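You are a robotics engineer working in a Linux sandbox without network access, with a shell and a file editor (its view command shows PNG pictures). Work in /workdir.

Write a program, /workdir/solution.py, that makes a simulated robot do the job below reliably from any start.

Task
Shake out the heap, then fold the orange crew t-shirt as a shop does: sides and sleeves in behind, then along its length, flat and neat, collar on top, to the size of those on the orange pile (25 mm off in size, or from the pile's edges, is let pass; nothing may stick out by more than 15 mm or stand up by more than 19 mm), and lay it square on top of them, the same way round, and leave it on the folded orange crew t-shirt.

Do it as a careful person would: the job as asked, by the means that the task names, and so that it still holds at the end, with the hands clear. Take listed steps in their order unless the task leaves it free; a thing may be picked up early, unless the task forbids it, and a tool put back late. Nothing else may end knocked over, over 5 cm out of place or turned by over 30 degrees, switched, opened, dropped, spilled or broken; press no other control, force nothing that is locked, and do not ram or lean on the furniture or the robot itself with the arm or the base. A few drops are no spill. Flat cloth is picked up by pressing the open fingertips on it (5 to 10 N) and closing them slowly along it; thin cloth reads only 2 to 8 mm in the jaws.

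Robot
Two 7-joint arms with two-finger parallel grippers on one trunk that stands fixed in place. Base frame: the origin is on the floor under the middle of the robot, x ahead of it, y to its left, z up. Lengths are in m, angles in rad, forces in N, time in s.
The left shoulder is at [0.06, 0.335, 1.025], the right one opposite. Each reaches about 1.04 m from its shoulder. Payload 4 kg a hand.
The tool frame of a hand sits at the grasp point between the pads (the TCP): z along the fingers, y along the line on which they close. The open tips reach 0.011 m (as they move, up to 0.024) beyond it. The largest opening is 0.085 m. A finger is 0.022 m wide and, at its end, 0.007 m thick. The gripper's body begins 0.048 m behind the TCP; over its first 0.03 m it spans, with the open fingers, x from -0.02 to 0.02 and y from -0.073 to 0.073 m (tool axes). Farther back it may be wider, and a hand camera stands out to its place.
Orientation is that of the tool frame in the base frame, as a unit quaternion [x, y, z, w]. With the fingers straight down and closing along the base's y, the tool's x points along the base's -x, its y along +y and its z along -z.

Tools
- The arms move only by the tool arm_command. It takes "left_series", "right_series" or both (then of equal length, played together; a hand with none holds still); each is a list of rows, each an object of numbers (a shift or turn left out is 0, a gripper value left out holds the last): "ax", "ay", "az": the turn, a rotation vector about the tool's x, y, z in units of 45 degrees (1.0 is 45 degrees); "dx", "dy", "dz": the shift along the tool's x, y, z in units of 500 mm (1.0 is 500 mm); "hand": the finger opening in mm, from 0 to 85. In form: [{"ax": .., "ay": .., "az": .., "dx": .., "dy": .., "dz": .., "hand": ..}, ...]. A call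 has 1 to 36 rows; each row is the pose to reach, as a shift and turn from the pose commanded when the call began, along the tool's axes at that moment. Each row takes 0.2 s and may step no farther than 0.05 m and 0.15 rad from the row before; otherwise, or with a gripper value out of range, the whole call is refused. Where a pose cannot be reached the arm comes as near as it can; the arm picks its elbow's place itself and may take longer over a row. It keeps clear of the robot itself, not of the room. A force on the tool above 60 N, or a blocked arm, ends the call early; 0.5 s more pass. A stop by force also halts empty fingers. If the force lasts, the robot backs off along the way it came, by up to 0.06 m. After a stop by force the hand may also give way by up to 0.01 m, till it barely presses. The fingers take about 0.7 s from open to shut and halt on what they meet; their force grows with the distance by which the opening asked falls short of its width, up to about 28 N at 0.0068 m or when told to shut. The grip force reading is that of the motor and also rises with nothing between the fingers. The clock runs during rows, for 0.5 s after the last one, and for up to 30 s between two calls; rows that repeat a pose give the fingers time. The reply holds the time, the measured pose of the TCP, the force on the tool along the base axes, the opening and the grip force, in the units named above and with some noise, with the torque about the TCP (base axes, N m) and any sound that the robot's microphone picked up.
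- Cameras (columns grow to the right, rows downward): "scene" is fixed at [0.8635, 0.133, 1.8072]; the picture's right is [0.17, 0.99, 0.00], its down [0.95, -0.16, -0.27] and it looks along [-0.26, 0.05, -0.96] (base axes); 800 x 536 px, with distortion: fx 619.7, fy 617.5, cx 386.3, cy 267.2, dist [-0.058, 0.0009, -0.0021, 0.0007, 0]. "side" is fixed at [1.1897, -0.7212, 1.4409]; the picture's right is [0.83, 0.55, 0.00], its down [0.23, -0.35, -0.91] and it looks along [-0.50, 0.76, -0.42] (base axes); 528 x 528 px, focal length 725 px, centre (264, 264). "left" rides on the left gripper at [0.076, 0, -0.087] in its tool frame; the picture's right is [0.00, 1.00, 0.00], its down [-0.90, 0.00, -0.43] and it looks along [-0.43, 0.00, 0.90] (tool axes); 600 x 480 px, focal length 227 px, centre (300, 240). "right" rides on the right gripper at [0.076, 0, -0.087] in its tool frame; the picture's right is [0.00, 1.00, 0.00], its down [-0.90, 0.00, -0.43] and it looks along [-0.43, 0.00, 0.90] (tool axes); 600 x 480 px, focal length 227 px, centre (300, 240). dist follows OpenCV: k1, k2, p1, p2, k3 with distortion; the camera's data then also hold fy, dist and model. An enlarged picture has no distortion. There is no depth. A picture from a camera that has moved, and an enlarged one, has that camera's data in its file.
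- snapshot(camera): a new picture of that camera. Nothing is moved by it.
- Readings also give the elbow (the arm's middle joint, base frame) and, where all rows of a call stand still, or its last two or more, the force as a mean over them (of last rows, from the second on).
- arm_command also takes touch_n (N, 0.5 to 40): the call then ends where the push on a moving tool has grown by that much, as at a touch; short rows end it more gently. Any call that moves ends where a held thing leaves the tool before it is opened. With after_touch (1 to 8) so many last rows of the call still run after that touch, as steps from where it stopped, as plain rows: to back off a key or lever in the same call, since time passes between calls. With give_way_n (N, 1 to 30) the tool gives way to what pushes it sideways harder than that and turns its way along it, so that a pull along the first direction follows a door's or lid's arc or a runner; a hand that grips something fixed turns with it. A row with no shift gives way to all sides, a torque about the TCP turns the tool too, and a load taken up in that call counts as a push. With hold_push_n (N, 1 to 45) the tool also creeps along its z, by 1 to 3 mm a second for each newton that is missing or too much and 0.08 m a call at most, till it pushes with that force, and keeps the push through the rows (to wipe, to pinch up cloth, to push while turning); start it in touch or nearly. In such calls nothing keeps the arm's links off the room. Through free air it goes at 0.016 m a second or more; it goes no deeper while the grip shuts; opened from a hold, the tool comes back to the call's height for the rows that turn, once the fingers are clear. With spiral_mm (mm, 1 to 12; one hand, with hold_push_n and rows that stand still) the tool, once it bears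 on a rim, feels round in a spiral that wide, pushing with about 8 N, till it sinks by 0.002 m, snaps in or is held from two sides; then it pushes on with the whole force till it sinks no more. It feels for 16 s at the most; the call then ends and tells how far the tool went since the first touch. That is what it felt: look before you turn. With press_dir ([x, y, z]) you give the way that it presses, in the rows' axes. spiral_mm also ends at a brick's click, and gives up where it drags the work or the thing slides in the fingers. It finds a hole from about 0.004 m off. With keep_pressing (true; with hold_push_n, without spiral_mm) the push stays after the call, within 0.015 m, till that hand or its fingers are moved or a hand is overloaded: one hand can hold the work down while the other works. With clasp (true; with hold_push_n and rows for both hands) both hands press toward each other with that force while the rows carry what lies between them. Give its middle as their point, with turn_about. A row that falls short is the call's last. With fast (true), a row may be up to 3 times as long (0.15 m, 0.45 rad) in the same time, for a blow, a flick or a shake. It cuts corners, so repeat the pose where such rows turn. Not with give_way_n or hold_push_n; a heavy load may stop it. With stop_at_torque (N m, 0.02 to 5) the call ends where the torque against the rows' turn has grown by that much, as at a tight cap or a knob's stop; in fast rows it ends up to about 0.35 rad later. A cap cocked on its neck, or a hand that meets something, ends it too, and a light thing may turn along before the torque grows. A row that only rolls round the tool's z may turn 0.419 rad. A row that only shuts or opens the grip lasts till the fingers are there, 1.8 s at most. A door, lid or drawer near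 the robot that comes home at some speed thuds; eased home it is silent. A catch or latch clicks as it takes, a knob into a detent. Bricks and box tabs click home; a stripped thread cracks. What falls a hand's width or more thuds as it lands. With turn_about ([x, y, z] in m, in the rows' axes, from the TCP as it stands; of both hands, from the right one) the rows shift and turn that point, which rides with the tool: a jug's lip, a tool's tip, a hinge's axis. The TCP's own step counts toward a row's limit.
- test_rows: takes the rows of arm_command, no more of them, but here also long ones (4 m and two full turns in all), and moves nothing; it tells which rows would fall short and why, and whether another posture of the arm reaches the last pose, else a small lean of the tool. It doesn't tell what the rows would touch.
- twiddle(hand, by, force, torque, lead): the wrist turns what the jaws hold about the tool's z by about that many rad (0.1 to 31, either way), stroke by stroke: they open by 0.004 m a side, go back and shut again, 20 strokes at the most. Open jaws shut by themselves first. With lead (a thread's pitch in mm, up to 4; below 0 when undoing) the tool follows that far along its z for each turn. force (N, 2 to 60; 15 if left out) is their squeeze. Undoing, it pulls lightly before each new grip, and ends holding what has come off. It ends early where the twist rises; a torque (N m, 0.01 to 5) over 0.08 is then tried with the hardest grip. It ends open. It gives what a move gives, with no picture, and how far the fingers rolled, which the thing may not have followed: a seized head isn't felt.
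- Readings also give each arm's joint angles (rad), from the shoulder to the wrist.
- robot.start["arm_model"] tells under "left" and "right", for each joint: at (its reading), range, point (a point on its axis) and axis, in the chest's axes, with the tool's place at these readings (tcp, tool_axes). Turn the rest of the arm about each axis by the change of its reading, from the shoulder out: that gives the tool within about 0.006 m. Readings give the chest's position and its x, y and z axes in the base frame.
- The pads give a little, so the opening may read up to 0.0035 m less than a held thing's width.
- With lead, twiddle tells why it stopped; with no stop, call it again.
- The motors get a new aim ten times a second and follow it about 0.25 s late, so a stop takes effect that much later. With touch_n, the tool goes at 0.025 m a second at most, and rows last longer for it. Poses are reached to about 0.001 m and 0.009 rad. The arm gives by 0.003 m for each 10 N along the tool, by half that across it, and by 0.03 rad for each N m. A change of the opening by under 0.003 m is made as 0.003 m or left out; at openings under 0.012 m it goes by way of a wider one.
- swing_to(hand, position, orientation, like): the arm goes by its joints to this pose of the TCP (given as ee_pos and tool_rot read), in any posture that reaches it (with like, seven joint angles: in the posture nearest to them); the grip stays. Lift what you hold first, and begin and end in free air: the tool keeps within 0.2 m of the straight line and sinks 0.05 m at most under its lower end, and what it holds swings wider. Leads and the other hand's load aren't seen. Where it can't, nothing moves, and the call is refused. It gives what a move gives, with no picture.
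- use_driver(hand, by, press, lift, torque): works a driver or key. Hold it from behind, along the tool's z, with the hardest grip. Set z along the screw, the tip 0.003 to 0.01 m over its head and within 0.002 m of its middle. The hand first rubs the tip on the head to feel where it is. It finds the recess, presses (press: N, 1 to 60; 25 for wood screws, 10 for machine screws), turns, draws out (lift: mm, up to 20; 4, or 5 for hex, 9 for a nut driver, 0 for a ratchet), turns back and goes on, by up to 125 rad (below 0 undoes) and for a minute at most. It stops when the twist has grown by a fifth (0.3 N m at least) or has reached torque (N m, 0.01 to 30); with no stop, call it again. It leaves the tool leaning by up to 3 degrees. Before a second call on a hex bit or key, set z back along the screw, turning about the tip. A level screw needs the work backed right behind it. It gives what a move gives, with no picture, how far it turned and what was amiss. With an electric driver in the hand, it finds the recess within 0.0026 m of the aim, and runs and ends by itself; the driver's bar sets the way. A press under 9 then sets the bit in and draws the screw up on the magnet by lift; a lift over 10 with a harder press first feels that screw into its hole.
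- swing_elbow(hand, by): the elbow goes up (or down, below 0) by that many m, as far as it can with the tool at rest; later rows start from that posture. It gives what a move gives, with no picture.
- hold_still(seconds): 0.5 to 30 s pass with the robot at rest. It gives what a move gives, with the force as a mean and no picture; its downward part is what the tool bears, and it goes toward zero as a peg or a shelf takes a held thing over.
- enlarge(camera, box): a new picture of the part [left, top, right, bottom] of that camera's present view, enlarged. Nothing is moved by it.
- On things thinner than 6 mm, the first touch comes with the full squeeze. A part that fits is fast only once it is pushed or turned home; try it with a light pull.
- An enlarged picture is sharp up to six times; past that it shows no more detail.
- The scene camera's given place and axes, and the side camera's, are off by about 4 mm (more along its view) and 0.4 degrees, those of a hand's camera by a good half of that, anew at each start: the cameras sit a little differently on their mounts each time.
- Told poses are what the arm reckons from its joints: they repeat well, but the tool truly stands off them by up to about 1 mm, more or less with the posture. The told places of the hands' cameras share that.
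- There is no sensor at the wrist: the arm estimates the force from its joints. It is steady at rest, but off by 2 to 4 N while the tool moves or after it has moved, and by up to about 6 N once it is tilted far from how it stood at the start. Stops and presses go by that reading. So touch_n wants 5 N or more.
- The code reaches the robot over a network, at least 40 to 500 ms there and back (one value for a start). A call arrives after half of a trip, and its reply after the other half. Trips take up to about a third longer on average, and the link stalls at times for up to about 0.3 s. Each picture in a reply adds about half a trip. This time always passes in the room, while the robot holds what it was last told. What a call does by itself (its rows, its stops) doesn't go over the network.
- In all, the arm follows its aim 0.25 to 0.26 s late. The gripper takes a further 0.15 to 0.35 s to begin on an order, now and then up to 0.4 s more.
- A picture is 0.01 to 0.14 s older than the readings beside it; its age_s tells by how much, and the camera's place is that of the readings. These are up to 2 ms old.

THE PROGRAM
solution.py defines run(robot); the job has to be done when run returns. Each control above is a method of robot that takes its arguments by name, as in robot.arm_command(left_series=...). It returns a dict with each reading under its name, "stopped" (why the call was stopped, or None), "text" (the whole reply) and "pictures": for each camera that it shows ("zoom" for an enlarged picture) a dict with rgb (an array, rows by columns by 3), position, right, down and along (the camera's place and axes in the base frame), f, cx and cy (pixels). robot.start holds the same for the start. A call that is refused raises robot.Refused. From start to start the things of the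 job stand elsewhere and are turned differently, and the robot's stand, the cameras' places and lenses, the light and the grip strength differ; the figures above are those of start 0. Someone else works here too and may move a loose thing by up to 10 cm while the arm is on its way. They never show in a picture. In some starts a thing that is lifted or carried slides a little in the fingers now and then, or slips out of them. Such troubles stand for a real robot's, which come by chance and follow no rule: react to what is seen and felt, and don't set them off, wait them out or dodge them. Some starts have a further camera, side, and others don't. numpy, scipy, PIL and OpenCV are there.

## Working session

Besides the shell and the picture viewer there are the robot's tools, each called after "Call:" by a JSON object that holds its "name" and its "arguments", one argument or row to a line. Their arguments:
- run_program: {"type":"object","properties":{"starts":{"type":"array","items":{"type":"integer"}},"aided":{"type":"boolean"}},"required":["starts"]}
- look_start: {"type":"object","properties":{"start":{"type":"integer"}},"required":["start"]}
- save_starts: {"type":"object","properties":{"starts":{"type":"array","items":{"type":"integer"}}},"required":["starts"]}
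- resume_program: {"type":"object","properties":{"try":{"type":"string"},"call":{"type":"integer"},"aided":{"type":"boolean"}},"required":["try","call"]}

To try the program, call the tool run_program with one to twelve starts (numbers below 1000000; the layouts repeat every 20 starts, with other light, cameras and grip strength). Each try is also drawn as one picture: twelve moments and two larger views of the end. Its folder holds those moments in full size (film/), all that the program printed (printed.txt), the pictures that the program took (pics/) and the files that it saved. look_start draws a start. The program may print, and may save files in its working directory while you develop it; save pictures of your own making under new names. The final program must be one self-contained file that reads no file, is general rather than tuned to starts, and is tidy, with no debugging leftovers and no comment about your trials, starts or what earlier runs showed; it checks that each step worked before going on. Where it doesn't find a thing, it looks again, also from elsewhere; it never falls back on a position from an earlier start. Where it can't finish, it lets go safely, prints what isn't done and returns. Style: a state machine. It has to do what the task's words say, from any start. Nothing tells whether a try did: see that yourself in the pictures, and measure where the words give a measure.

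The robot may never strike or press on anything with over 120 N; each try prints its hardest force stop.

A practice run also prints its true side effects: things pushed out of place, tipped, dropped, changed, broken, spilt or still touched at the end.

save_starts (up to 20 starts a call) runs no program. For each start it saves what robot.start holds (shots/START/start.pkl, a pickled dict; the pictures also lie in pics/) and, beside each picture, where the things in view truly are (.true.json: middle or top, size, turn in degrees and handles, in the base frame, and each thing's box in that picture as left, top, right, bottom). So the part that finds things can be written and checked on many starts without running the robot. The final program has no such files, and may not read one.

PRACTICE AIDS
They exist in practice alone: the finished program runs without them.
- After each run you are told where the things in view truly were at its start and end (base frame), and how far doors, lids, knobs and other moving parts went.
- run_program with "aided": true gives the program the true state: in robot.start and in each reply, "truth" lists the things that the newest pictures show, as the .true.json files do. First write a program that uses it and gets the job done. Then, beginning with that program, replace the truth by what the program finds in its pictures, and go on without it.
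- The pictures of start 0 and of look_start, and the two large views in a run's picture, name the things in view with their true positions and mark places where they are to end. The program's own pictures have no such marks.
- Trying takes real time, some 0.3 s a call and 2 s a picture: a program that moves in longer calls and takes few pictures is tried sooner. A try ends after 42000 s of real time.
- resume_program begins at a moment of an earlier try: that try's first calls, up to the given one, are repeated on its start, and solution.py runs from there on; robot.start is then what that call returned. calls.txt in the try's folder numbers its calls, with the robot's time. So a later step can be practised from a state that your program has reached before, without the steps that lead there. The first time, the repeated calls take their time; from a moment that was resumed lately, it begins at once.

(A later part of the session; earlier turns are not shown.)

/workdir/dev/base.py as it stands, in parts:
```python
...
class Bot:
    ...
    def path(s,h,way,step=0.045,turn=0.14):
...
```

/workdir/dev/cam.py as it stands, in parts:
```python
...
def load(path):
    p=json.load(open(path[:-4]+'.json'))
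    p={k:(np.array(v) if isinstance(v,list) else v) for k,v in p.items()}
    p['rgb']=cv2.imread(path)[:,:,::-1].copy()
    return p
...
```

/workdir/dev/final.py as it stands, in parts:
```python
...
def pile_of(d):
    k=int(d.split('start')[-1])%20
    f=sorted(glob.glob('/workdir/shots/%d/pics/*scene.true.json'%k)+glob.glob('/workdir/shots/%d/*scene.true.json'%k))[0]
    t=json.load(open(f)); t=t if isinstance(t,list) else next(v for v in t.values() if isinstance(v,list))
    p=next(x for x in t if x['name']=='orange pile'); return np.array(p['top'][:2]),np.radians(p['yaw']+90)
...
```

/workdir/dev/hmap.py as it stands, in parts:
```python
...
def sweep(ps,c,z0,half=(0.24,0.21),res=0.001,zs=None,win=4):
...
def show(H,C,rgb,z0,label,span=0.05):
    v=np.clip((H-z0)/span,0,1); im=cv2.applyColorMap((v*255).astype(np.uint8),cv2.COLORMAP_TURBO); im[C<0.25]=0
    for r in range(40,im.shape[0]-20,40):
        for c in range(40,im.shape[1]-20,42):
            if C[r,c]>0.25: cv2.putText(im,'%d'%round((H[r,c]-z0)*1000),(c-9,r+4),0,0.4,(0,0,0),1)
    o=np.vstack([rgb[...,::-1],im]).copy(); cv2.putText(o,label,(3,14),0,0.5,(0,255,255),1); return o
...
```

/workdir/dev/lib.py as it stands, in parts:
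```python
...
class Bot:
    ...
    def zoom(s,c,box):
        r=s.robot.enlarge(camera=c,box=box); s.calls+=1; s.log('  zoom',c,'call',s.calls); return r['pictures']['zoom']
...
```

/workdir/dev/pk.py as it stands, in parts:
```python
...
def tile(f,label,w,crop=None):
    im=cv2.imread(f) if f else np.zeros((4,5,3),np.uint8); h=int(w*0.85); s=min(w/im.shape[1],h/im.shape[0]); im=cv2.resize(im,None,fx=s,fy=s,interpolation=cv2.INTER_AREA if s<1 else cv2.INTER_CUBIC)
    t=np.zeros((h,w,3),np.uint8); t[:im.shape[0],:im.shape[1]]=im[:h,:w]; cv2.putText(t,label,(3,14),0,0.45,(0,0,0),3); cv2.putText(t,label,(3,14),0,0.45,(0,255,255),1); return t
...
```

Call:
{"name": "run_program", "arguments": {
  "starts": [6000,6022,6044,6066,6088,6111,6134,6157,6178,6196,6207,6235],
  "aided": false
}}

```text
start 6000: the program ran to its end; ended at 717 s after 337 calls; force stops 0; side effects: none; picture: runs/015_start6000/film.png
truly, at the start (base frame, m): orange pile top [0.72, 0.431, 0.785], turned -76.0 degrees; orange crew t-shirt middle [0.644, 0.025, 0.781], its own corners (two of the hem, then the upper outer ends) [[0.549, 0.012, 0.749], [0.652, 0.047, 0.741], [0.558, -0.082, 0.748], [0.569, 0.089, 0.741]], the middle of its top edge [0.75, -0.01, 0.744], 12% lying open; folded orange crew t-shirt middle [0.718, 0.436, 0.778], turned -75.0 degrees; folded orange crew t-shirt middle [0.723, 0.432, 0.758], turned -78.0 degrees; shirt board middle [0.72, 0.431, 0.744], turned -76.0 degrees
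truly, at the end (base frame, m): orange pile top [0.72, 0.431, 0.785], turned -76.0 degrees; orange crew t-shirt middle [0.701, 0.434, 0.806], its own corners (two of the hem, then the upper outer ends) [[0.782, 0.581, 0.8], [0.804, 0.392, 0.796], [0.798, 0.416, 0.791], [0.774, 0.545, 0.789]], the middle of its top edge [0.878, 0.462, 0.79], 29% lying open; folded orange crew t-shirt middle [0.718, 0.436, 0.778], turned -75.0 degrees; folded orange crew t-shirt middle [0.723, 0.432, 0.758], turned -78.0 degrees
inspect: the shirt does not lie neatly (12 mm off in size, 9 mm off the pile's edges, 17 mm sticking out, 16 mm standing up)
Done: the shirt lies folded on the pile (8 mm off in size, 17 mm off the pile's edges, 12 mm sticking out, 16 mm standing up).

start 6022: the program ran to its end; ended at 258 s after 107 calls; force stops 0; side effects: none; picture: runs/015_start6022/film.png
truly, at the start (base frame, m): orange pile top [0.708, 0.397, 0.785], turned -81.0 degrees; orange crew t-shirt middle [0.644, 0.025, 0.781], its own corners (two of the hem, then the upper outer ends) [[0.549, 0.012, 0.749], [0.652, 0.047, 0.741], [0.558, -0.082, 0.748], [0.569, 0.089, 0.741]], the middle of its top edge [0.75, -0.01, 0.744], 12% lying open; folded orange crew t-shirt middle [0.707, 0.403, 0.778], turned -80.0 degrees; folded orange crew t-shirt middle [0.712, 0.404, 0.758], turned -82.0 degrees; shirt board middle [0.708, 0.397, 0.744], turned -81.0 degrees
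truly, at the end (base frame, m): orange pile top [0.708, 0.397, 0.785], turned -81.0 degrees; orange crew t-shirt middle [0.699, 0.394, 0.802], its own corners (two of the hem, then the upper outer ends) [[0.789, 0.486, 0.794], [0.827, 0.319, 0.793], [0.814, 0.343, 0.797], [0.781, 0.486, 0.797]], the middle of its top edge [0.896, 0.419, 0.791], 31% lying open; folded orange crew t-shirt middle [0.707, 0.403, 0.778], turned -80.0 degrees; folded orange crew t-shirt middle [0.712, 0.404, 0.758], turned -82.0 degrees
Done: the shirt lies folded on the pile (11 mm off in size, 9 mm off the pile's edges, 2 mm sticking out, 17 mm standing up).

start 6044: the program ran to its end; ended at 240 s after 106 calls; force stops 0; side effects: none; picture: runs/015_start6044/film.png
truly, at the start (base frame, m): orange pile top [0.713, 0.45, 0.785], turned -86.0 degrees; orange crew t-shirt middle [0.656, -0.005, 0.781], its own corners (two of the hem, then the upper outer ends) [[0.751, 0.007, 0.749], [0.648, -0.027, 0.741], [0.742, 0.102, 0.748], [0.731, -0.07, 0.741]], the middle of its top edge [0.55, 0.029, 0.744], 12% lying open; folded orange crew t-shirt middle [0.712, 0.456, 0.778], turned -85.0 degrees; folded orange crew t-shirt middle [0.717, 0.453, 0.758], turned -88.0 degrees; shirt board middle [0.713, 0.45, 0.744], turned -86.0 degrees
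truly, at the end (base frame, m): orange pile top [0.712, 0.45, 0.785], turned -86.0 degrees; orange crew t-shirt middle [0.7, 0.451, 0.802], its own corners (two of the hem, then the upper outer ends) [[0.809, 0.543, 0.796], [0.82, 0.369, 0.796], [0.812, 0.41, 0.789], [0.774, 0.537, 0.804]], the middle of its top edge [0.893, 0.463, 0.79], 30% lying open; folded orange crew t-shirt middle [0.712, 0.456, 0.778], turned -85.0 degrees; folded orange crew t-shirt middle [0.717, 0.453, 0.758], turned -88.0 degrees
Done: the shirt lies folded on the pile (14 mm off in size, 14 mm off the pile's edges, 4 mm sticking out, 10 mm standing up).

start 6066: the program ran to its end; ended at 229 s after 106 calls; force stops 0; side effects: none; picture: runs/015_start6066/film.png
truly, at the start (base frame, m): orange pile top [0.65, 0.444, 0.785], turned -84.0 degrees; orange crew t-shirt middle [0.644, 0.025, 0.781], its own corners (two of the hem, then the upper outer ends) [[0.549, 0.012, 0.749], [0.652, 0.047, 0.741], [0.558, -0.082, 0.748], [0.569, 0.089, 0.741]], the middle of its top edge [0.75, -0.01, 0.744], 12% lying open; folded orange crew t-shirt middle [0.649, 0.449, 0.778], turned -82.0 degrees; folded orange crew t-shirt middle [0.654, 0.45, 0.758], turned -85.0 degrees; shirt board middle [0.65, 0.444, 0.744], turned -84.0 degrees
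truly, at the end (base frame, m): orange pile top [0.65, 0.444, 0.785], turned -84.0 degrees; orange crew t-shirt middle [0.631, 0.44, 0.8], its own corners (two of the hem, then the upper outer ends) [[0.765, 0.513, 0.793], [0.766, 0.385, 0.795], [0.723, 0.389, 0.799], [0.728, 0.5, 0.799]], the middle of its top edge [0.815, 0.47, 0.79], 29% lying open; folded orange crew t-shirt middle [0.649, 0.449, 0.778], turned -82.0 degrees; folded orange crew t-shirt middle [0.654, 0.45, 0.758], turned -85.0 degrees
Done: the shirt lies folded on the pile (5 mm off in size, 3 mm off the pile's edges, 2 mm sticking out, 7 mm standing up).

start 6088: the program ran to its end; ended at 251 s after 115 calls; force stops 0; side effects: none; picture: runs/015_start6088/film.png
truly, at the start (base frame, m): orange pile top [0.673, 0.426, 0.785], turned -75.0 degrees; orange crew t-shirt middle [0.644, 0.025, 0.781], its own corners (two of the hem, then the upper outer ends) [[0.549, 0.012, 0.749], [0.652, 0.047, 0.741], [0.558, -0.082, 0.748], [0.569, 0.089, 0.741]], the middle of its top edge [0.75, -0.01, 0.744], 12% lying open; folded orange crew t-shirt middle [0.671, 0.432, 0.778], turned -74.0 degrees; folded orange crew t-shirt middle [0.675, 0.426, 0.758], turned -77.0 degrees; shirt board middle [0.673, 0.426, 0.744], turned -75.0 degrees
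truly, at the end (base frame, m): orange pile top [0.673, 0.426, 0.785], turned -75.0 degrees; orange crew t-shirt middle [0.641, 0.405, 0.802], its own corners (two of the hem, then the upper outer ends) [[0.731, 0.539, 0.793], [0.76, 0.35, 0.79], [0.759, 0.37, 0.79], [0.713, 0.508, 0.798]], the middle of its top edge [0.822, 0.447, 0.79], 30% lying open; folded orange crew t-shirt middle [0.671, 0.432, 0.778], turned -74.0 degrees; folded orange crew t-shirt middle [0.675, 0.426, 0.758], turned -77.0 degrees
Done: the shirt lies folded on the pile (9 mm off in size, 13 mm off the pile's edges, 7 mm sticking out, 14 mm standing up).

start 6111: the program ran to its end; ended at 235 s after 106 calls; force stops 0; side effects: none; picture: runs/015_start6111/film.png
truly, at the start (base frame, m): orange pile top [0.658, 0.425, 0.785], turned -75.0 degrees; orange crew t-shirt middle [0.644, 0.025, 0.781], its own corners (two of the hem, then the upper outer ends) [[0.549, 0.012, 0.749], [0.652, 0.047, 0.741], [0.558, -0.082, 0.748], [0.569, 0.089, 0.741]], the middle of its top edge [0.75, -0.01, 0.744], 12% lying open; folded orange crew t-shirt middle [0.656, 0.43, 0.778], turned -74.0 degrees; folded orange crew t-shirt middle [0.66, 0.425, 0.758], turned -76.0 degrees; shirt board middle [0.658, 0.425, 0.744], turned -75.0 degrees
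truly, at the end (base frame, m): orange pile top [0.657, 0.425, 0.785], turned -75.0 degrees; orange crew t-shirt middle [0.645, 0.42, 0.802], its own corners (two of the hem, then the upper outer ends) [[0.718, 0.529, 0.795], [0.775, 0.361, 0.795], [0.72, 0.419, 0.799], [0.683, 0.534, 0.8]], the middle of its top edge [0.824, 0.494, 0.79], 32% lying open; folded orange crew t-shirt middle [0.656, 0.43, 0.778], turned -74.0 degrees; folded orange crew t-shirt middle [0.66, 0.425, 0.758], turned -76.0 degrees
Done: the shirt lies folded on the pile (22 mm off in size, 14 mm off the pile's edges, 3 mm sticking out, 17 mm standing up).

start 6134: the program ran to its end; ended at 234 s after 106 calls; force stops 0; side effects: none; picture: runs/015_start6134/film.png
truly, at the start (base frame, m): orange pile top [0.715, 0.419, 0.785], turned -102.0 degrees; orange crew t-shirt middle [0.644, 0.025, 0.781], its own corners (two of the hem, then the upper outer ends) [[0.549, 0.012, 0.749], [0.652, 0.047, 0.741], [0.558, -0.082, 0.748], [0.569, 0.089, 0.741]], the middle of its top edge [0.75, -0.01, 0.744], 12% lying open
truly, at the end (base frame, m): orange pile top [0.715, 0.419, 0.785], turned -102.0 degrees; orange crew t-shirt middle [0.7, 0.422, 0.801], its own corners (two of the hem, then the upper outer ends) [[0.832, 0.499, 0.796], [0.794, 0.297, 0.791], [0.794, 0.376, 0.794], [0.796, 0.481, 0.809]], the middle of its top edge [0.881, 0.377, 0.79], 30% lying open; folded orange crew t-shirt middle [0.716, 0.425, 0.778], turned -101.0 degrees; folded orange crew t-shirt middle [0.718, 0.418, 0.758], turned -104.0 degrees
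Done: the shirt lies folded on the pile (1 mm off in size, 4 mm off the pile's edges, 5 mm sticking out, 13 mm standing up).

start 6157: the program ran to its end; ended at 246 s after 116 calls; force stops 0; side effects: none; picture: runs/015_start6157/film.png
truly, at the start (base frame, m): orange pile top [0.648, 0.423, 0.785], turned -83.0 degrees; orange crew t-shirt middle [0.644, 0.025, 0.781], its own corners (two of the hem, then the upper outer ends) [[0.549, 0.012, 0.749], [0.652, 0.047, 0.741], [0.558, -0.082, 0.748], [0.569, 0.089, 0.741]], the middle of its top edge [0.75, -0.01, 0.744], 12% lying open; folded orange crew t-shirt middle [0.647, 0.429, 0.778], turned -82.0 degrees; folded orange crew t-shirt middle [0.652, 0.43, 0.758], turned -84.0 degrees; shirt board middle [0.648, 0.423, 0.744], turned -83.0 degrees
truly, at the end (base frame, m): orange pile top [0.648, 0.423, 0.785], turned -83.0 degrees; orange crew t-shirt middle [0.628, 0.42, 0.802], its own corners (two of the hem, then the upper outer ends) [[0.758, 0.509, 0.796], [0.76, 0.347, 0.795], [0.725, 0.351, 0.807], [0.726, 0.479, 0.8]], the middle of its top edge [0.807, 0.461, 0.79], 30% lying open; folded orange crew t-shirt middle [0.647, 0.429, 0.778], turned -82.0 degrees; folded orange crew t-shirt middle [0.652, 0.43, 0.758], turned -84.0 degrees
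Done: the shirt lies folded on the pile (5 mm off in size, 5 mm off the pile's edges, 4 mm sticking out, 13 mm standing up).

start 6178: the program ran to its end; ended at 224 s after 106 calls; force stops 0; side effects: none; picture: runs/015_start6178/film.png
truly, at the start (base frame, m): orange pile top [0.638, 0.4, 0.785], turned -78.0 degrees; orange crew t-shirt middle [0.656, -0.005, 0.781], its own corners (two of the hem, then the upper outer ends) [[0.751, 0.007, 0.749], [0.648, -0.027, 0.741], [0.742, 0.102, 0.748], [0.731, -0.07, 0.741]], the middle of its top edge [0.55, 0.029, 0.744], 12% lying open; folded orange crew t-shirt middle [0.636, 0.406, 0.778], turned -77.0 degrees; folded orange crew t-shirt middle [0.641, 0.404, 0.758], turned -80.0 degrees; shirt board middle [0.638, 0.4, 0.744], turned -78.0 degrees
truly, at the end (base frame, m): orange pile top [0.637, 0.4, 0.785], turned -78.0 degrees; orange crew t-shirt middle [0.623, 0.397, 0.8], its own corners (two of the hem, then the upper outer ends) [[0.716, 0.496, 0.802], [0.766, 0.337, 0.796], [0.731, 0.376, 0.797], [0.702, 0.499, 0.798]], the middle of its top edge [0.813, 0.431, 0.79], 30% lying open; folded orange crew t-shirt middle [0.636, 0.406, 0.778], turned -77.0 degrees; folded orange crew t-shirt middle [0.641, 0.404, 0.758], turned -80.0 degrees
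Done: the shirt lies folded on the pile (6 mm off in size, 5 mm off the pile's edges, 5 mm sticking out, 10 mm standing up).

start 6196: the program ran to its end; ended at 226 s after 106 calls; force stops 0; side effects: none; picture: runs/015_start6196/film.png
truly, at the start (base frame, m): orange pile top [0.707, 0.412, 0.785], turned -78.0 degrees; orange crew t-shirt middle [0.644, 0.025, 0.781], its own corners (two of the hem, then the upper outer ends) [[0.549, 0.012, 0.749], [0.652, 0.047, 0.741], [0.558, -0.082, 0.748], [0.569, 0.089, 0.741]], the middle of its top edge [0.75, -0.01, 0.744], 12% lying open; folded orange crew t-shirt middle [0.706, 0.417, 0.778], turned -76.0 degrees; folded orange crew t-shirt middle [0.71, 0.414, 0.758], turned -79.0 degrees; shirt board middle [0.707, 0.412, 0.744], turned -78.0 degrees
truly, at the end (base frame, m): orange pile top [0.707, 0.412, 0.785], turned -78.0 degrees; orange crew t-shirt middle [0.691, 0.401, 0.804], its own corners (two of the hem, then the upper outer ends) [[0.806, 0.549, 0.791], [0.809, 0.37, 0.795], [0.802, 0.358, 0.807], [0.767, 0.465, 0.8]], the middle of its top edge [0.866, 0.435, 0.79], 29% lying open; folded orange crew t-shirt middle [0.705, 0.417, 0.778], turned -76.0 degrees; folded orange crew t-shirt middle [0.71, 0.414, 0.758], turned -79.0 degrees
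Done: the shirt lies folded on the pile (3 mm off in size, 5 mm off the pile's edges, 3 mm sticking out, 11 mm standing up).

start 6207: the program ran to its end; ended at 238 s after 106 calls; force stops 0; side effects: none; picture: runs/015_start6207/film.png
truly, at the start (base frame, m): orange pile top [0.708, 0.422, 0.785], turned -83.0 degrees; orange crew t-shirt middle [0.644, 0.025, 0.781], its own corners (two of the hem, then the upper outer ends) [[0.549, 0.012, 0.749], [0.652, 0.047, 0.741], [0.558, -0.082, 0.748], [0.569, 0.089, 0.741]], the middle of its top edge [0.75, -0.009, 0.744], 12% lying open; folded orange crew t-shirt middle [0.707, 0.428, 0.778], turned -82.0 degrees; folded orange crew t-shirt middle [0.712, 0.429, 0.758], turned -84.0 degrees; shirt board middle [0.708, 0.422, 0.744], turned -83.0 degrees
truly, at the end (base frame, m): orange pile top [0.708, 0.422, 0.785], turned -83.0 degrees; orange crew t-shirt middle [0.69, 0.426, 0.803], its own corners (two of the hem, then the upper outer ends) [[0.789, 0.518, 0.803], [0.816, 0.369, 0.795], [0.788, 0.375, 0.794], [0.762, 0.522, 0.799]], the middle of its top edge [0.873, 0.456, 0.79], 29% lying open; folded orange crew t-shirt middle [0.707, 0.428, 0.778], turned -82.0 degrees; folded orange crew t-shirt middle [0.712, 0.429, 0.758], turned -84.0 degrees
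Done: the shirt lies folded on the pile (6 mm off in size, 10 mm off the pile's edges, 6 mm sticking out, 16 mm standing up).

start 6235: the program ran to its end; ended at 251 s after 107 calls; force stops 0; side effects: none; picture: runs/015_start6235/film.png
truly, at the start (base frame, m): orange pile top [0.671, 0.441, 0.785], turned -111.0 degrees; orange crew t-shirt middle [0.656, -0.005, 0.781], its own corners (two of the hem, then the upper outer ends) [[0.751, 0.007, 0.749], [0.648, -0.027, 0.741], [0.742, 0.102, 0.748], [0.731, -0.07, 0.741]], the middle of its top edge [0.55, 0.029, 0.744], 12% lying open; folded orange crew t-shirt middle [0.673, 0.446, 0.778], turned -110.0 degrees; folded orange crew t-shirt middle [0.672, 0.447, 0.758], turned -112.0 degrees; shirt board middle [0.671, 0.441, 0.744], turned -111.0 degrees
truly, at the end (base frame, m): orange pile top [0.671, 0.441, 0.785], turned -111.0 degrees; orange crew t-shirt middle [0.662, 0.454, 0.802], its own corners (two of the hem, then the upper outer ends) [[0.778, 0.503, 0.807], [0.725, 0.325, 0.802], [0.731, 0.348, 0.797], [0.762, 0.48, 0.789]], the middle of its top edge [0.853, 0.396, 0.79], 31% lying open; folded orange crew t-shirt middle [0.673, 0.446, 0.778], turned -110.0 degrees; folded orange crew t-shirt middle [0.672, 0.447, 0.758], turned -112.0 degrees
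Done: the shirt lies folded on the pile (12 mm off in size, 15 mm off the pile's edges, 6 mm sticking out, 12 mm standing up).
```

```bash
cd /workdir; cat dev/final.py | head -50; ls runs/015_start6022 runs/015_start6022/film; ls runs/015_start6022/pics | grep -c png
```

```text
"""final.py out RUNGLOBS : end state in the pile's true frame; outline from both final zooms"""
import sys,glob,re,cv2,numpy as np,json,os
sys.path.insert(0,'/workdir/dev'); from cam import *; from hmap import sweep
def pile_of(d):
    k=int(d.split('start')[-1])%20
    f=sorted(glob.glob('/workdir/shots/%d/pics/*scene.true.json'%k)+glob.glob('/workdir/shots/%d/*scene.true.json'%k))[0]
    t=json.load(open(f)); t=t if isinstance(t,list) else next(v for v in t.values() if isinstance(v,list))
    p=next(x for x in t if x['name']=='orange pile'); return np.array(p['top'][:2]),np.radians(p['yaw']+90)
def measure(d,pair=None):
    c,h=pile_of(d); al=np.array([np.cos(h),np.sin(h)]); ac=np.array([-al[1],al[0]])
    fs=pair or sorted(glob.glob(d+'/pics/*zoom.png'))[-2:]; ps=[load(f) for f in fs]
    A,B=np.meshgrid(np.arange(0.23,-0.23,-0.001),np.arange(0.2,-0.2,-0.001),indexing='ij'); XY=c+A[...,None]*al+B[...,None]*ac
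    ims=[cv2.remap(p['rgb'],*project(p,np.dstack([XY,np.full_like(A,0.8)])).astype(np.float32).transpose(2,0,1).copy(),cv2.INTER_LINEAR) for p in ps]
    M=[]
    for im in ims:
        r,g,b=cv2.split(cv2.GaussianBlur(im.astype(np.float32),(0,0),1)); w=(r-b)/(r+b+1); w0=np.median(w[150:300,80:120]); hue=(g-b)/np.maximum(r-b,1); h0=np.median(hue[150:300,80:120])
        m=(w>0.55*w0)&(hue<h0+0.16); m=cv2.morphologyEx(m.astype(np.uint8),cv2.MORPH_OPEN,np.ones((5,5))); 
        from scipy import ndimage as nd
        l,n=nd.label(m); M.append(nd.binary_fill_holes(l==np.argmax(np.bincount(l.ravel())[1:])+1))
    m=M[0]&M[1]; st=[0.13,0.08,0.03,-0.03,-0.08,-0.13,-0.165]
    rows=[int(round((0.23-s)*1000)) for s in st]; Ls=[B[r][m[r]].max() if m[r].any() else np.nan for r in rows]; Rs=[B[r][m[r]].min() if m[r].any() else np.nan for r in rows]
    cols=[200-int(s*1000) for s in (0.11,0,-0.11)]; near=[A[:,k][m[:,k]].min() for k in cols]
    f=lambda v:' '.join('%4d'%round(x*1000) if np.isfinite(x) else '   -' for x in v)
    txt='%s L %s | R %s | near %s far %4d | size %3d x %3d'%(d.split('start')[-1],f(Ls),f(Rs),f(near),A[m].max()*1000,(B[m].max()-B[m].min())*1000,(A[m].max()-A[m].min())*1000)
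    o=((ims[0].astype(int)+ims[1])//2).astype(np.uint8)[...,::-1].copy(); cv2.rectangle(o,(50,45),(350,415),(0,255,0),1); cv2.rectangle(o,(35,30),(365,430),(0,0,255),1); cv2.putText(o,d.split('start')[-1],(3,14),0,0.5,(0,255,255),1)
    return txt,o
if __name__=='__main__':
    ims=[]
    for d in [x for g in sys.argv[2].split(',') for x in sorted(glob.glob(g))]:
        try: t,o=measure(d)
        except Exception as e: print(d,repr(e)); continue
        print(t); ims.append(o)
    n=min(len(ims),4); ims+=[np.zeros_like(ims[0])]*(-len(ims)%n); cv2.imwrite(sys.argv[1],np.vstack([np.hstack(ims[i:i+n]) for i in range(0,len(ims),n)]))
runs/015_start6022:
calls.txt
film
film.png
pics
printed.txt
solution.py

runs/015_start6022/film:
00_0s.png
01_22s.png
02_43s.png
03_56s.png
04_74s.png
05_90s.png
06_111s.png
07_136s.png
08_165s.png
09_186s.png
10_221s.png
11_258s.png
36
```

```bash
cd /workdir; python3 dev/final.py view/b.png 'runs/015*'
```

```text
6000 L  161  158  168  150  144  138  134 | R -125 -126 -133 -128 -127 -127 -131 | near -176 -182 -181 far  177 | size 301 x 362
6022 L  152  151  148  142  139  134  135 | R -149 -153 -151 -147 -144 -144 -145 | near -180 -178 -175 far  191 | size 306 x 373
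6044 L  155  155  152  144  140  136  137 | R -138 -141 -146 -139 -135 -132 -132 | near -188 -189 -181 far  193 | size 302 x 383
6066 L  152  150  146  140  138  137  137 | R -128 -139 -142 -143 -145 -146 -148 | near -180 -181 -179 far  183 | size 300 x 366
6088 L  140  142  140  136  135  136  136 | R -147 -153 -157 -158 -152 -148 -146 | near -195 -201 -205 far  172 | size 304 x 379
6111 L  155  156  154  148  146  144  141 | R -155 -159 -159 -155 -149 -143 -147 | near -175 -178 -174 far  195 | size 316 x 374
6134 L  149  150  145  139  138  134  134 | R -141 -144 -144 -141 -141 -137 -139 | near -173 -181 -172 far  190 | size 294 x 372
6157 L  155  152  151  147  145  143  138 | R -128 -139 -142 -139 -138 -135 -140 | near -181 -185 -183 far  180 | size 299 x 367
6178 L  145  152  149  143  139  138  136 | R -137 -148 -145 -144 -144 -140 -142 | near -178 -181 -173 far  190 | size 300 x 372
6196 L  143  144  143  138  134  131  131 | R -142 -147 -147 -144 -142 -139 -142 | near -178 -183 -179 far  179 | size 292 x 367
6207 L  151  155  157  147  145  140  141 | R -131 -133 -137 -136 -133 -138 -139 | near -185 -182 -173 far  191 | size 302 x 377
6235 L  164  166  162  154  146  140  143 | R -130 -134 -141 -135 -134 -139 -134 | near -180 -180 -172 far  204 | size 307 x 384
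```

View /workdir/view/b.png

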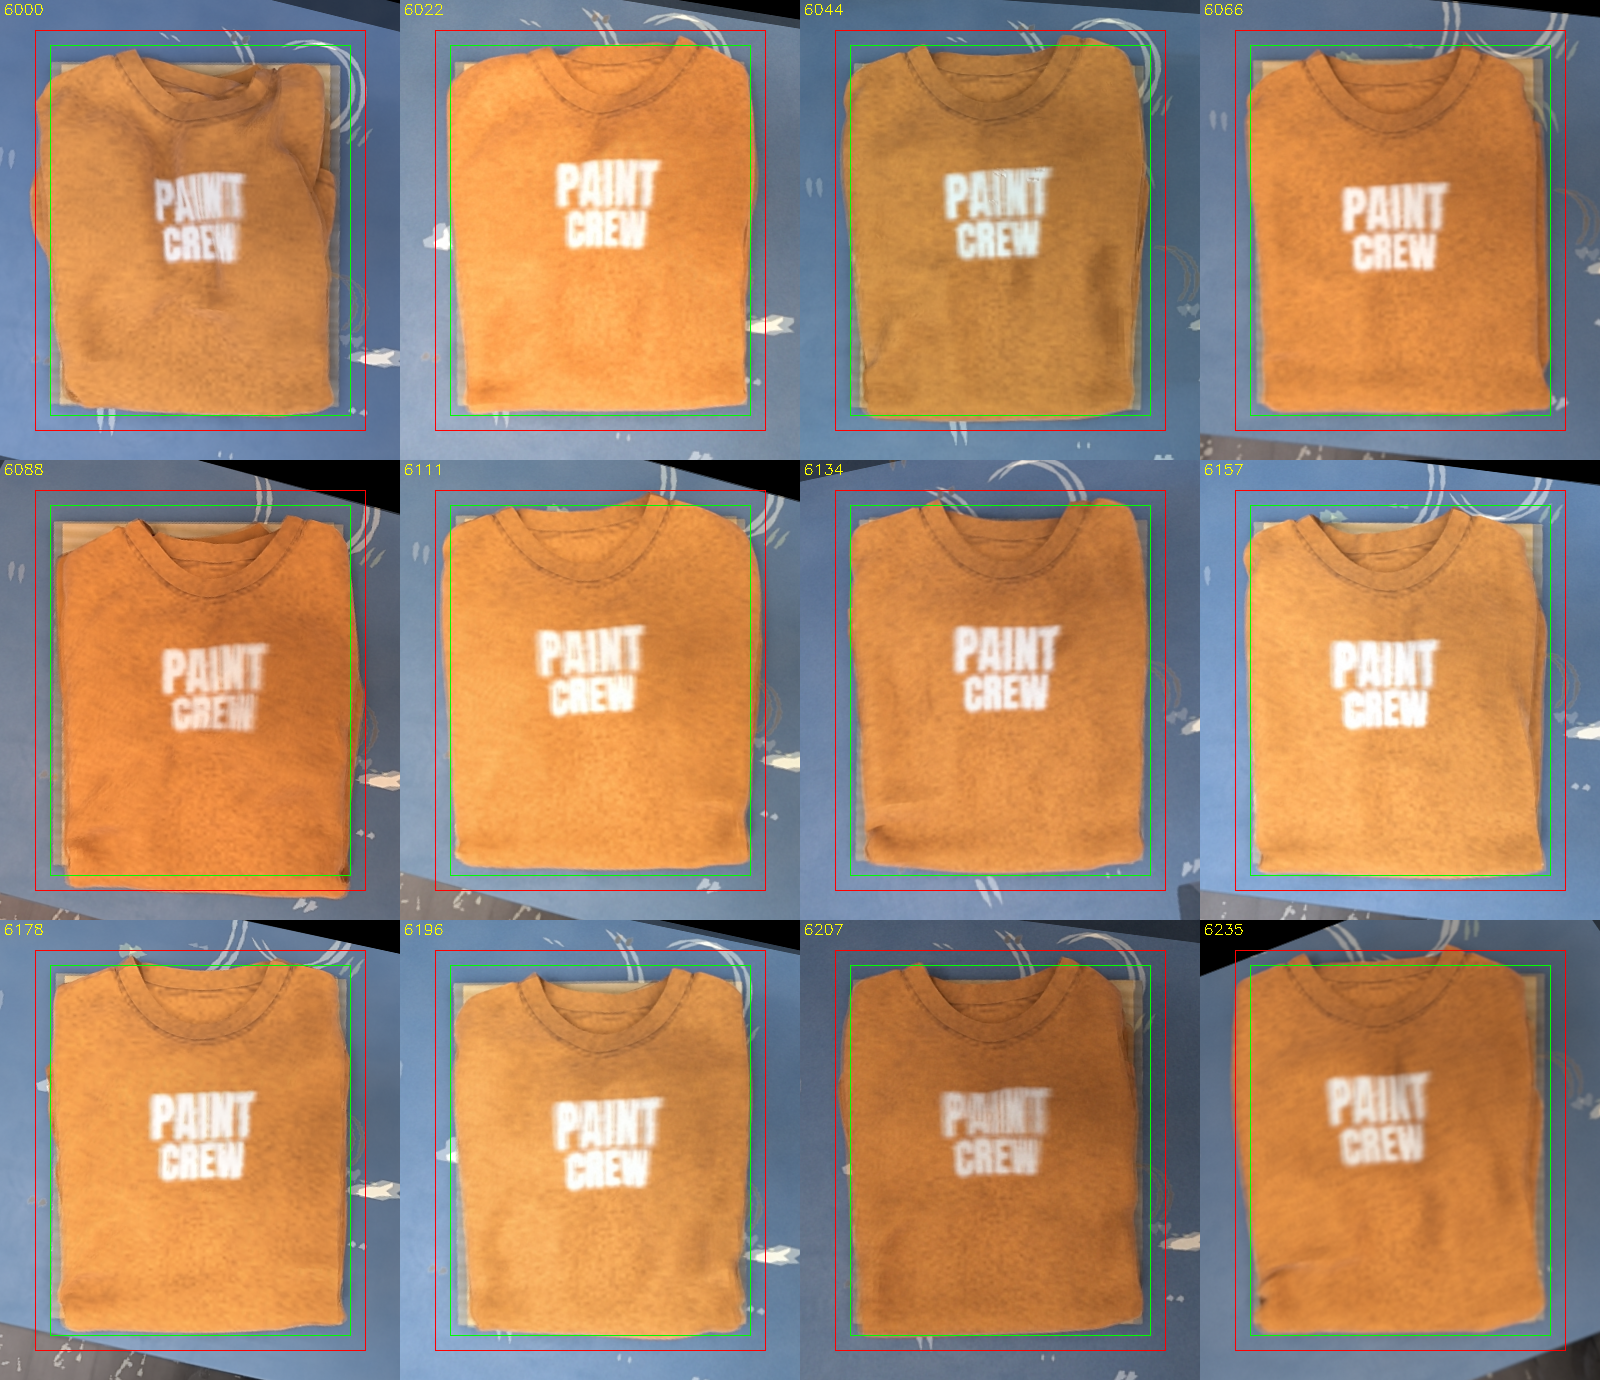

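View /workdir/runs/015_start6000/film.png

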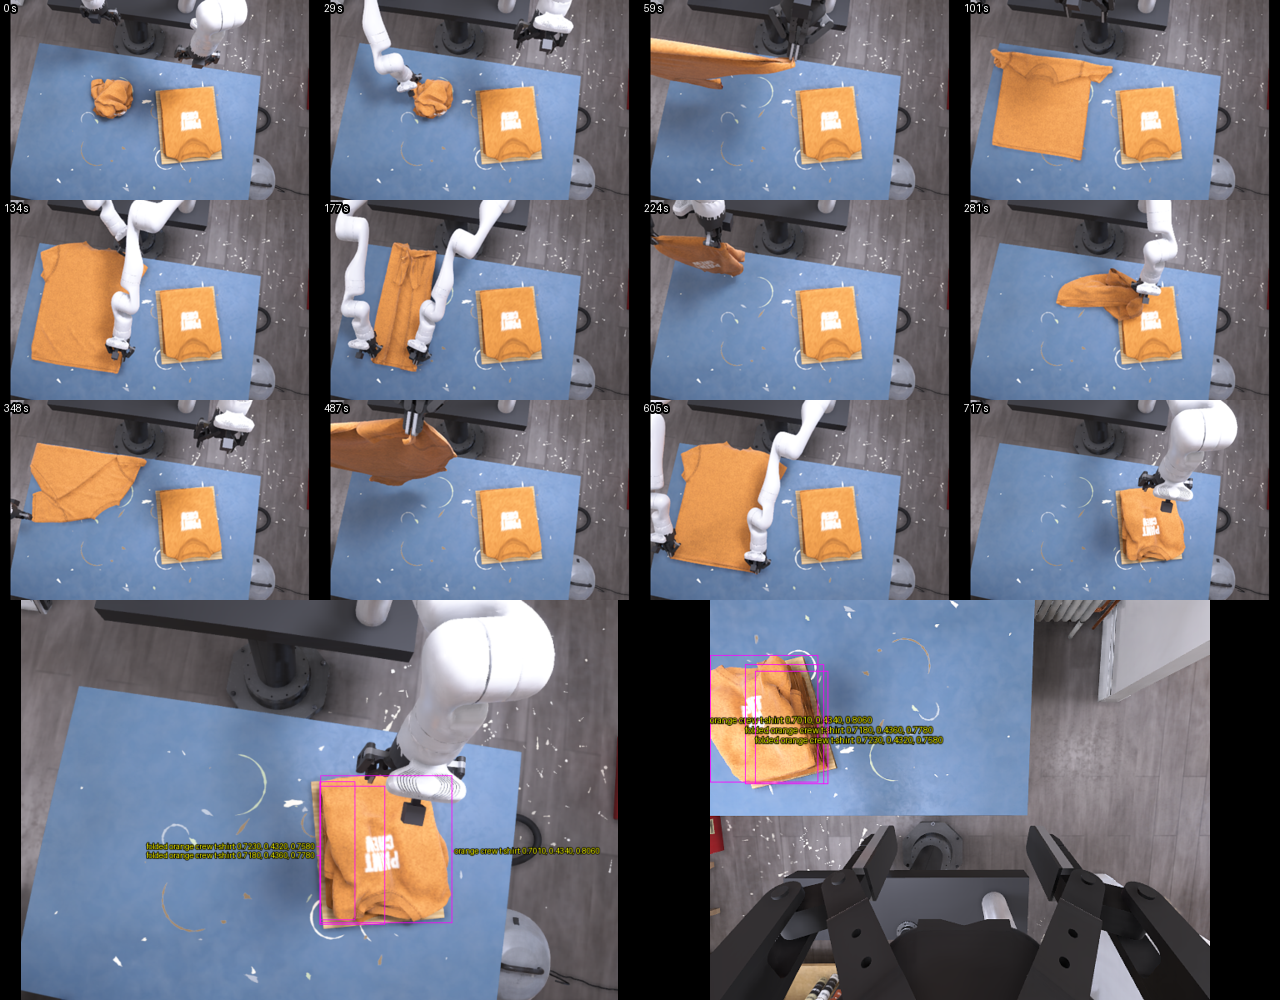

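```bash
cd /workdir; cat > dev/fin3.py <<'E'
"""fin3.py out RUNGLOBS : height maps of the last inspection (no log needed)"""
import sys,glob,cv2,numpy as np
sys.path.insert(0,'/workdir/dev'); from cam import *
from final import measure,pile_of; from hmap import sweep,show
ims=[]
for d in [x for g in sys.argv[2].split(',') for x in sorted(glob.glob(g))]:
    m=sorted(glob.glob(d+'/pics/*zoom.png'))[-2:]; ps=[load(f) for f in m]; c,_=pile_of(d)
    H,C,rgb=sweep(ps,c,0.786,half=(0.23,0.2)); im=show(H,C,rgb,0.786,'')[-460:,:400].copy(); cv2.putText(im,d[-4:],(3,14),0,0.5,(255,255,255),2); ims.append(im)
n=4; ims+=[np.zeros_like(ims[0])]*(-len(ims)%n); cv2.imwrite(sys.argv[1],np.vstack([np.hstack(ims[i:i+n]) for i in range(0,len(ims),n)]))
E
python3 dev/fin3.py view/b.png 'runs/015*'; python3 - <<'E'
import glob,cv2,numpy as np,sys
sys.path.insert(0,'/workdir/dev'); from pk import tile
fs=[f for f in sorted(glob.glob('/workdir/runs/015_start6000/pics/*.png')) if '/000_' not in f]
print(len(fs),' '.join(f.split('/')[-1][:-4] for f in fs))
E
```

```text
88 005_left 007_left 010_left 011_right 013_right 022_left 025_left 038_left 041_left 055_left 056_right 058_left 059_right 072_left 073_right 076_left 077_right 084_left 085_right 088_right 089_left 097_left 098_right 100_left 101_right 111_left 112_right 114_zoom 117_left 118_right 125_left 126_right 128_left 129_right 142_zoom 144_zoom 146_zoom 148_zoom 159_right 162_right 164_right 180_left 182_left 193_left 195_left 196_right 199_right 206_left 209_left 222_left 224_left 235_left 236_right 238_right 246_left 248_left 261_left 263_left 277_left 278_right 280_right 288_left 290_left 301_left 303_left 314_left 315_right 317_left 318_right 329_left 330_right 332_left 333_right 339_left 340_right 342_right 343_left 350_left 351_right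 353_left 354_right 363_left 364_right 366_zoom 368_left 369_right 382_zoom 384_zoom
```

View /workdir/view/b.png

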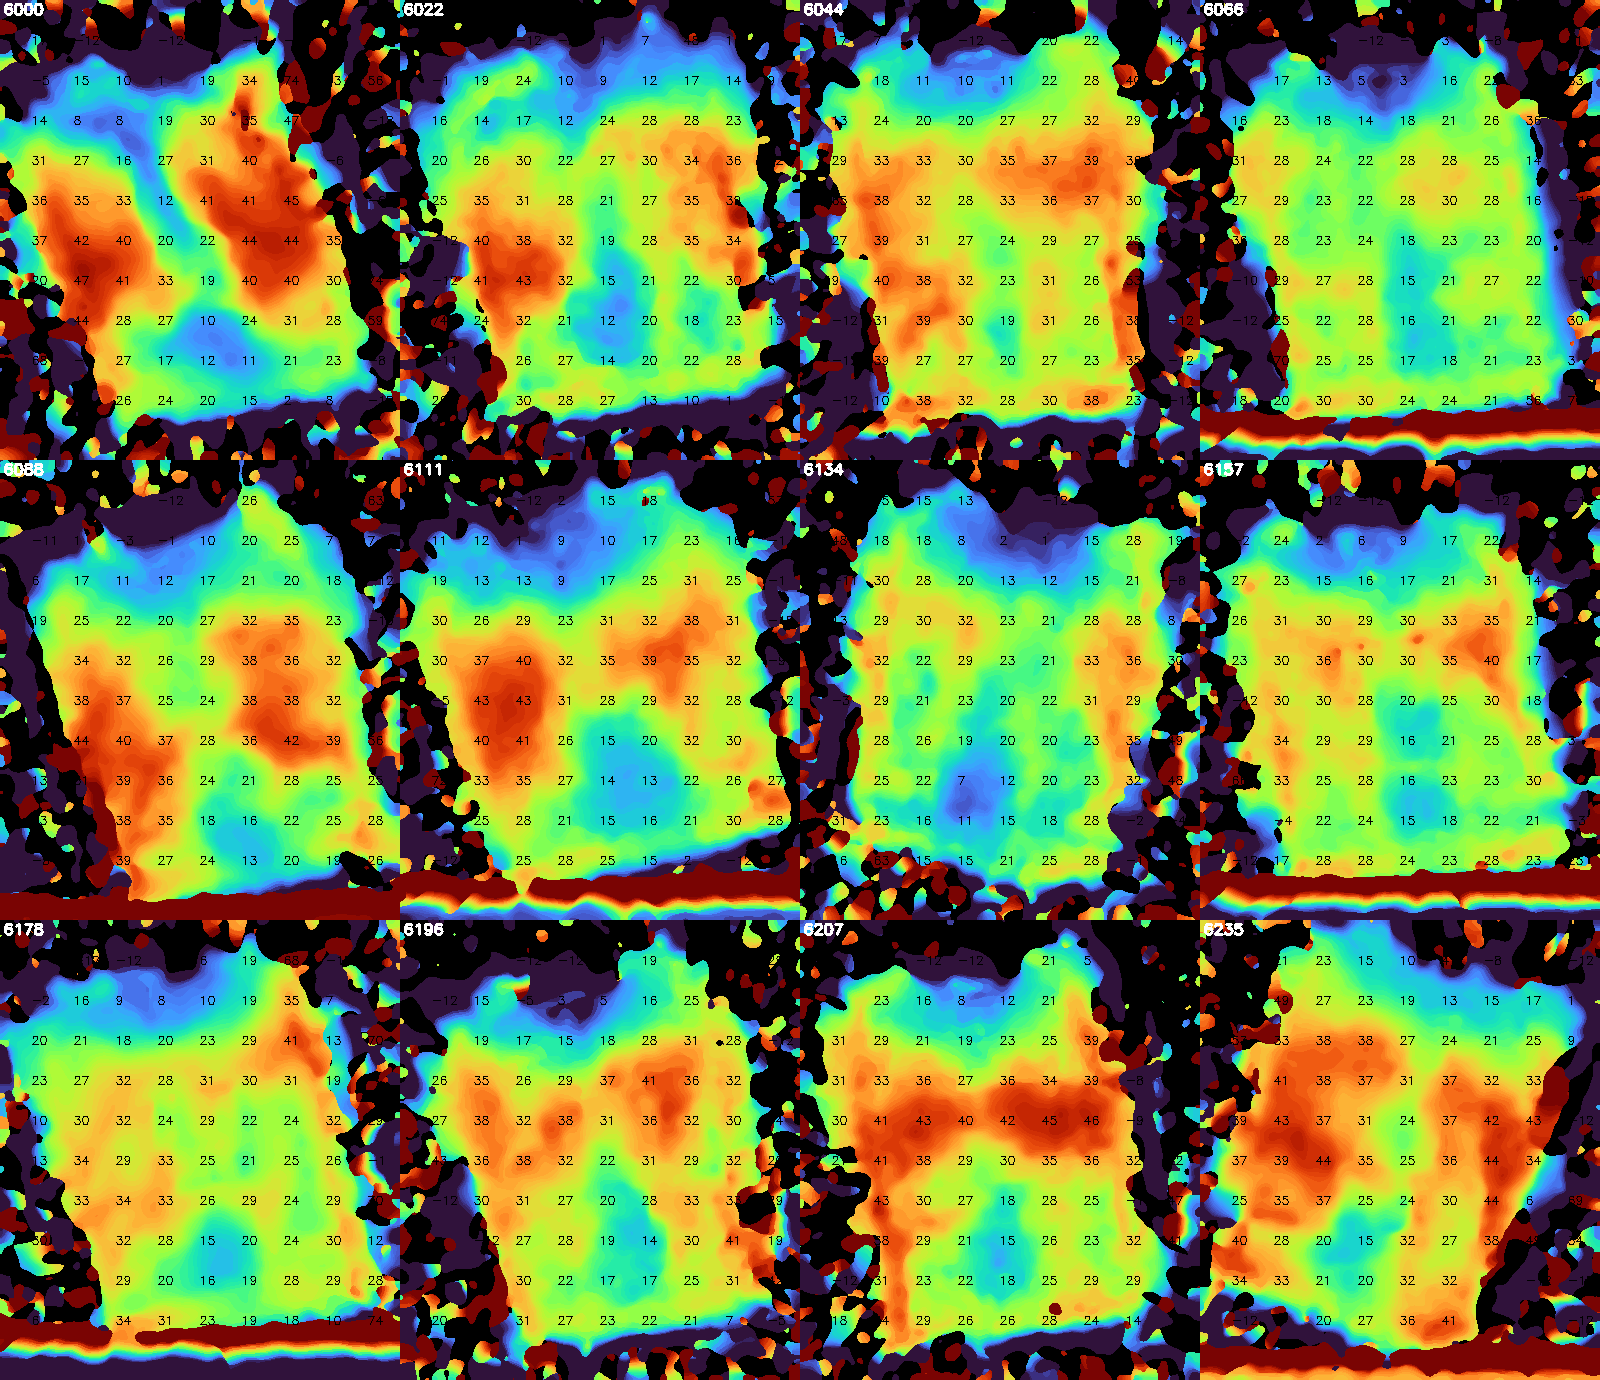

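```bash
cd /workdir; python3 - <<'E'
import glob,cv2,numpy as np,sys
sys.path.insert(0,'/workdir/dev'); from pk import tile
d='/workdir/runs/015_start6000/pics/'
names='073_right 098_right 112_right 126_right 142_zoom 159_right 162_right 180_left 193_left 196_right 206_left 222_left 236_right 246_left 261_left 278_right 288_left 301_left 315_right 330_right 340_right 351_right 364_right 382_zoom'.split()
ims=[tile(d+n+'.png',n,340) for n in names]
cv2.imwrite('view/b.png',np.vstack([np.hstack(ims[i:i+6]) for i in range(0,24,6)]))
E
```

```text
(no output)
```

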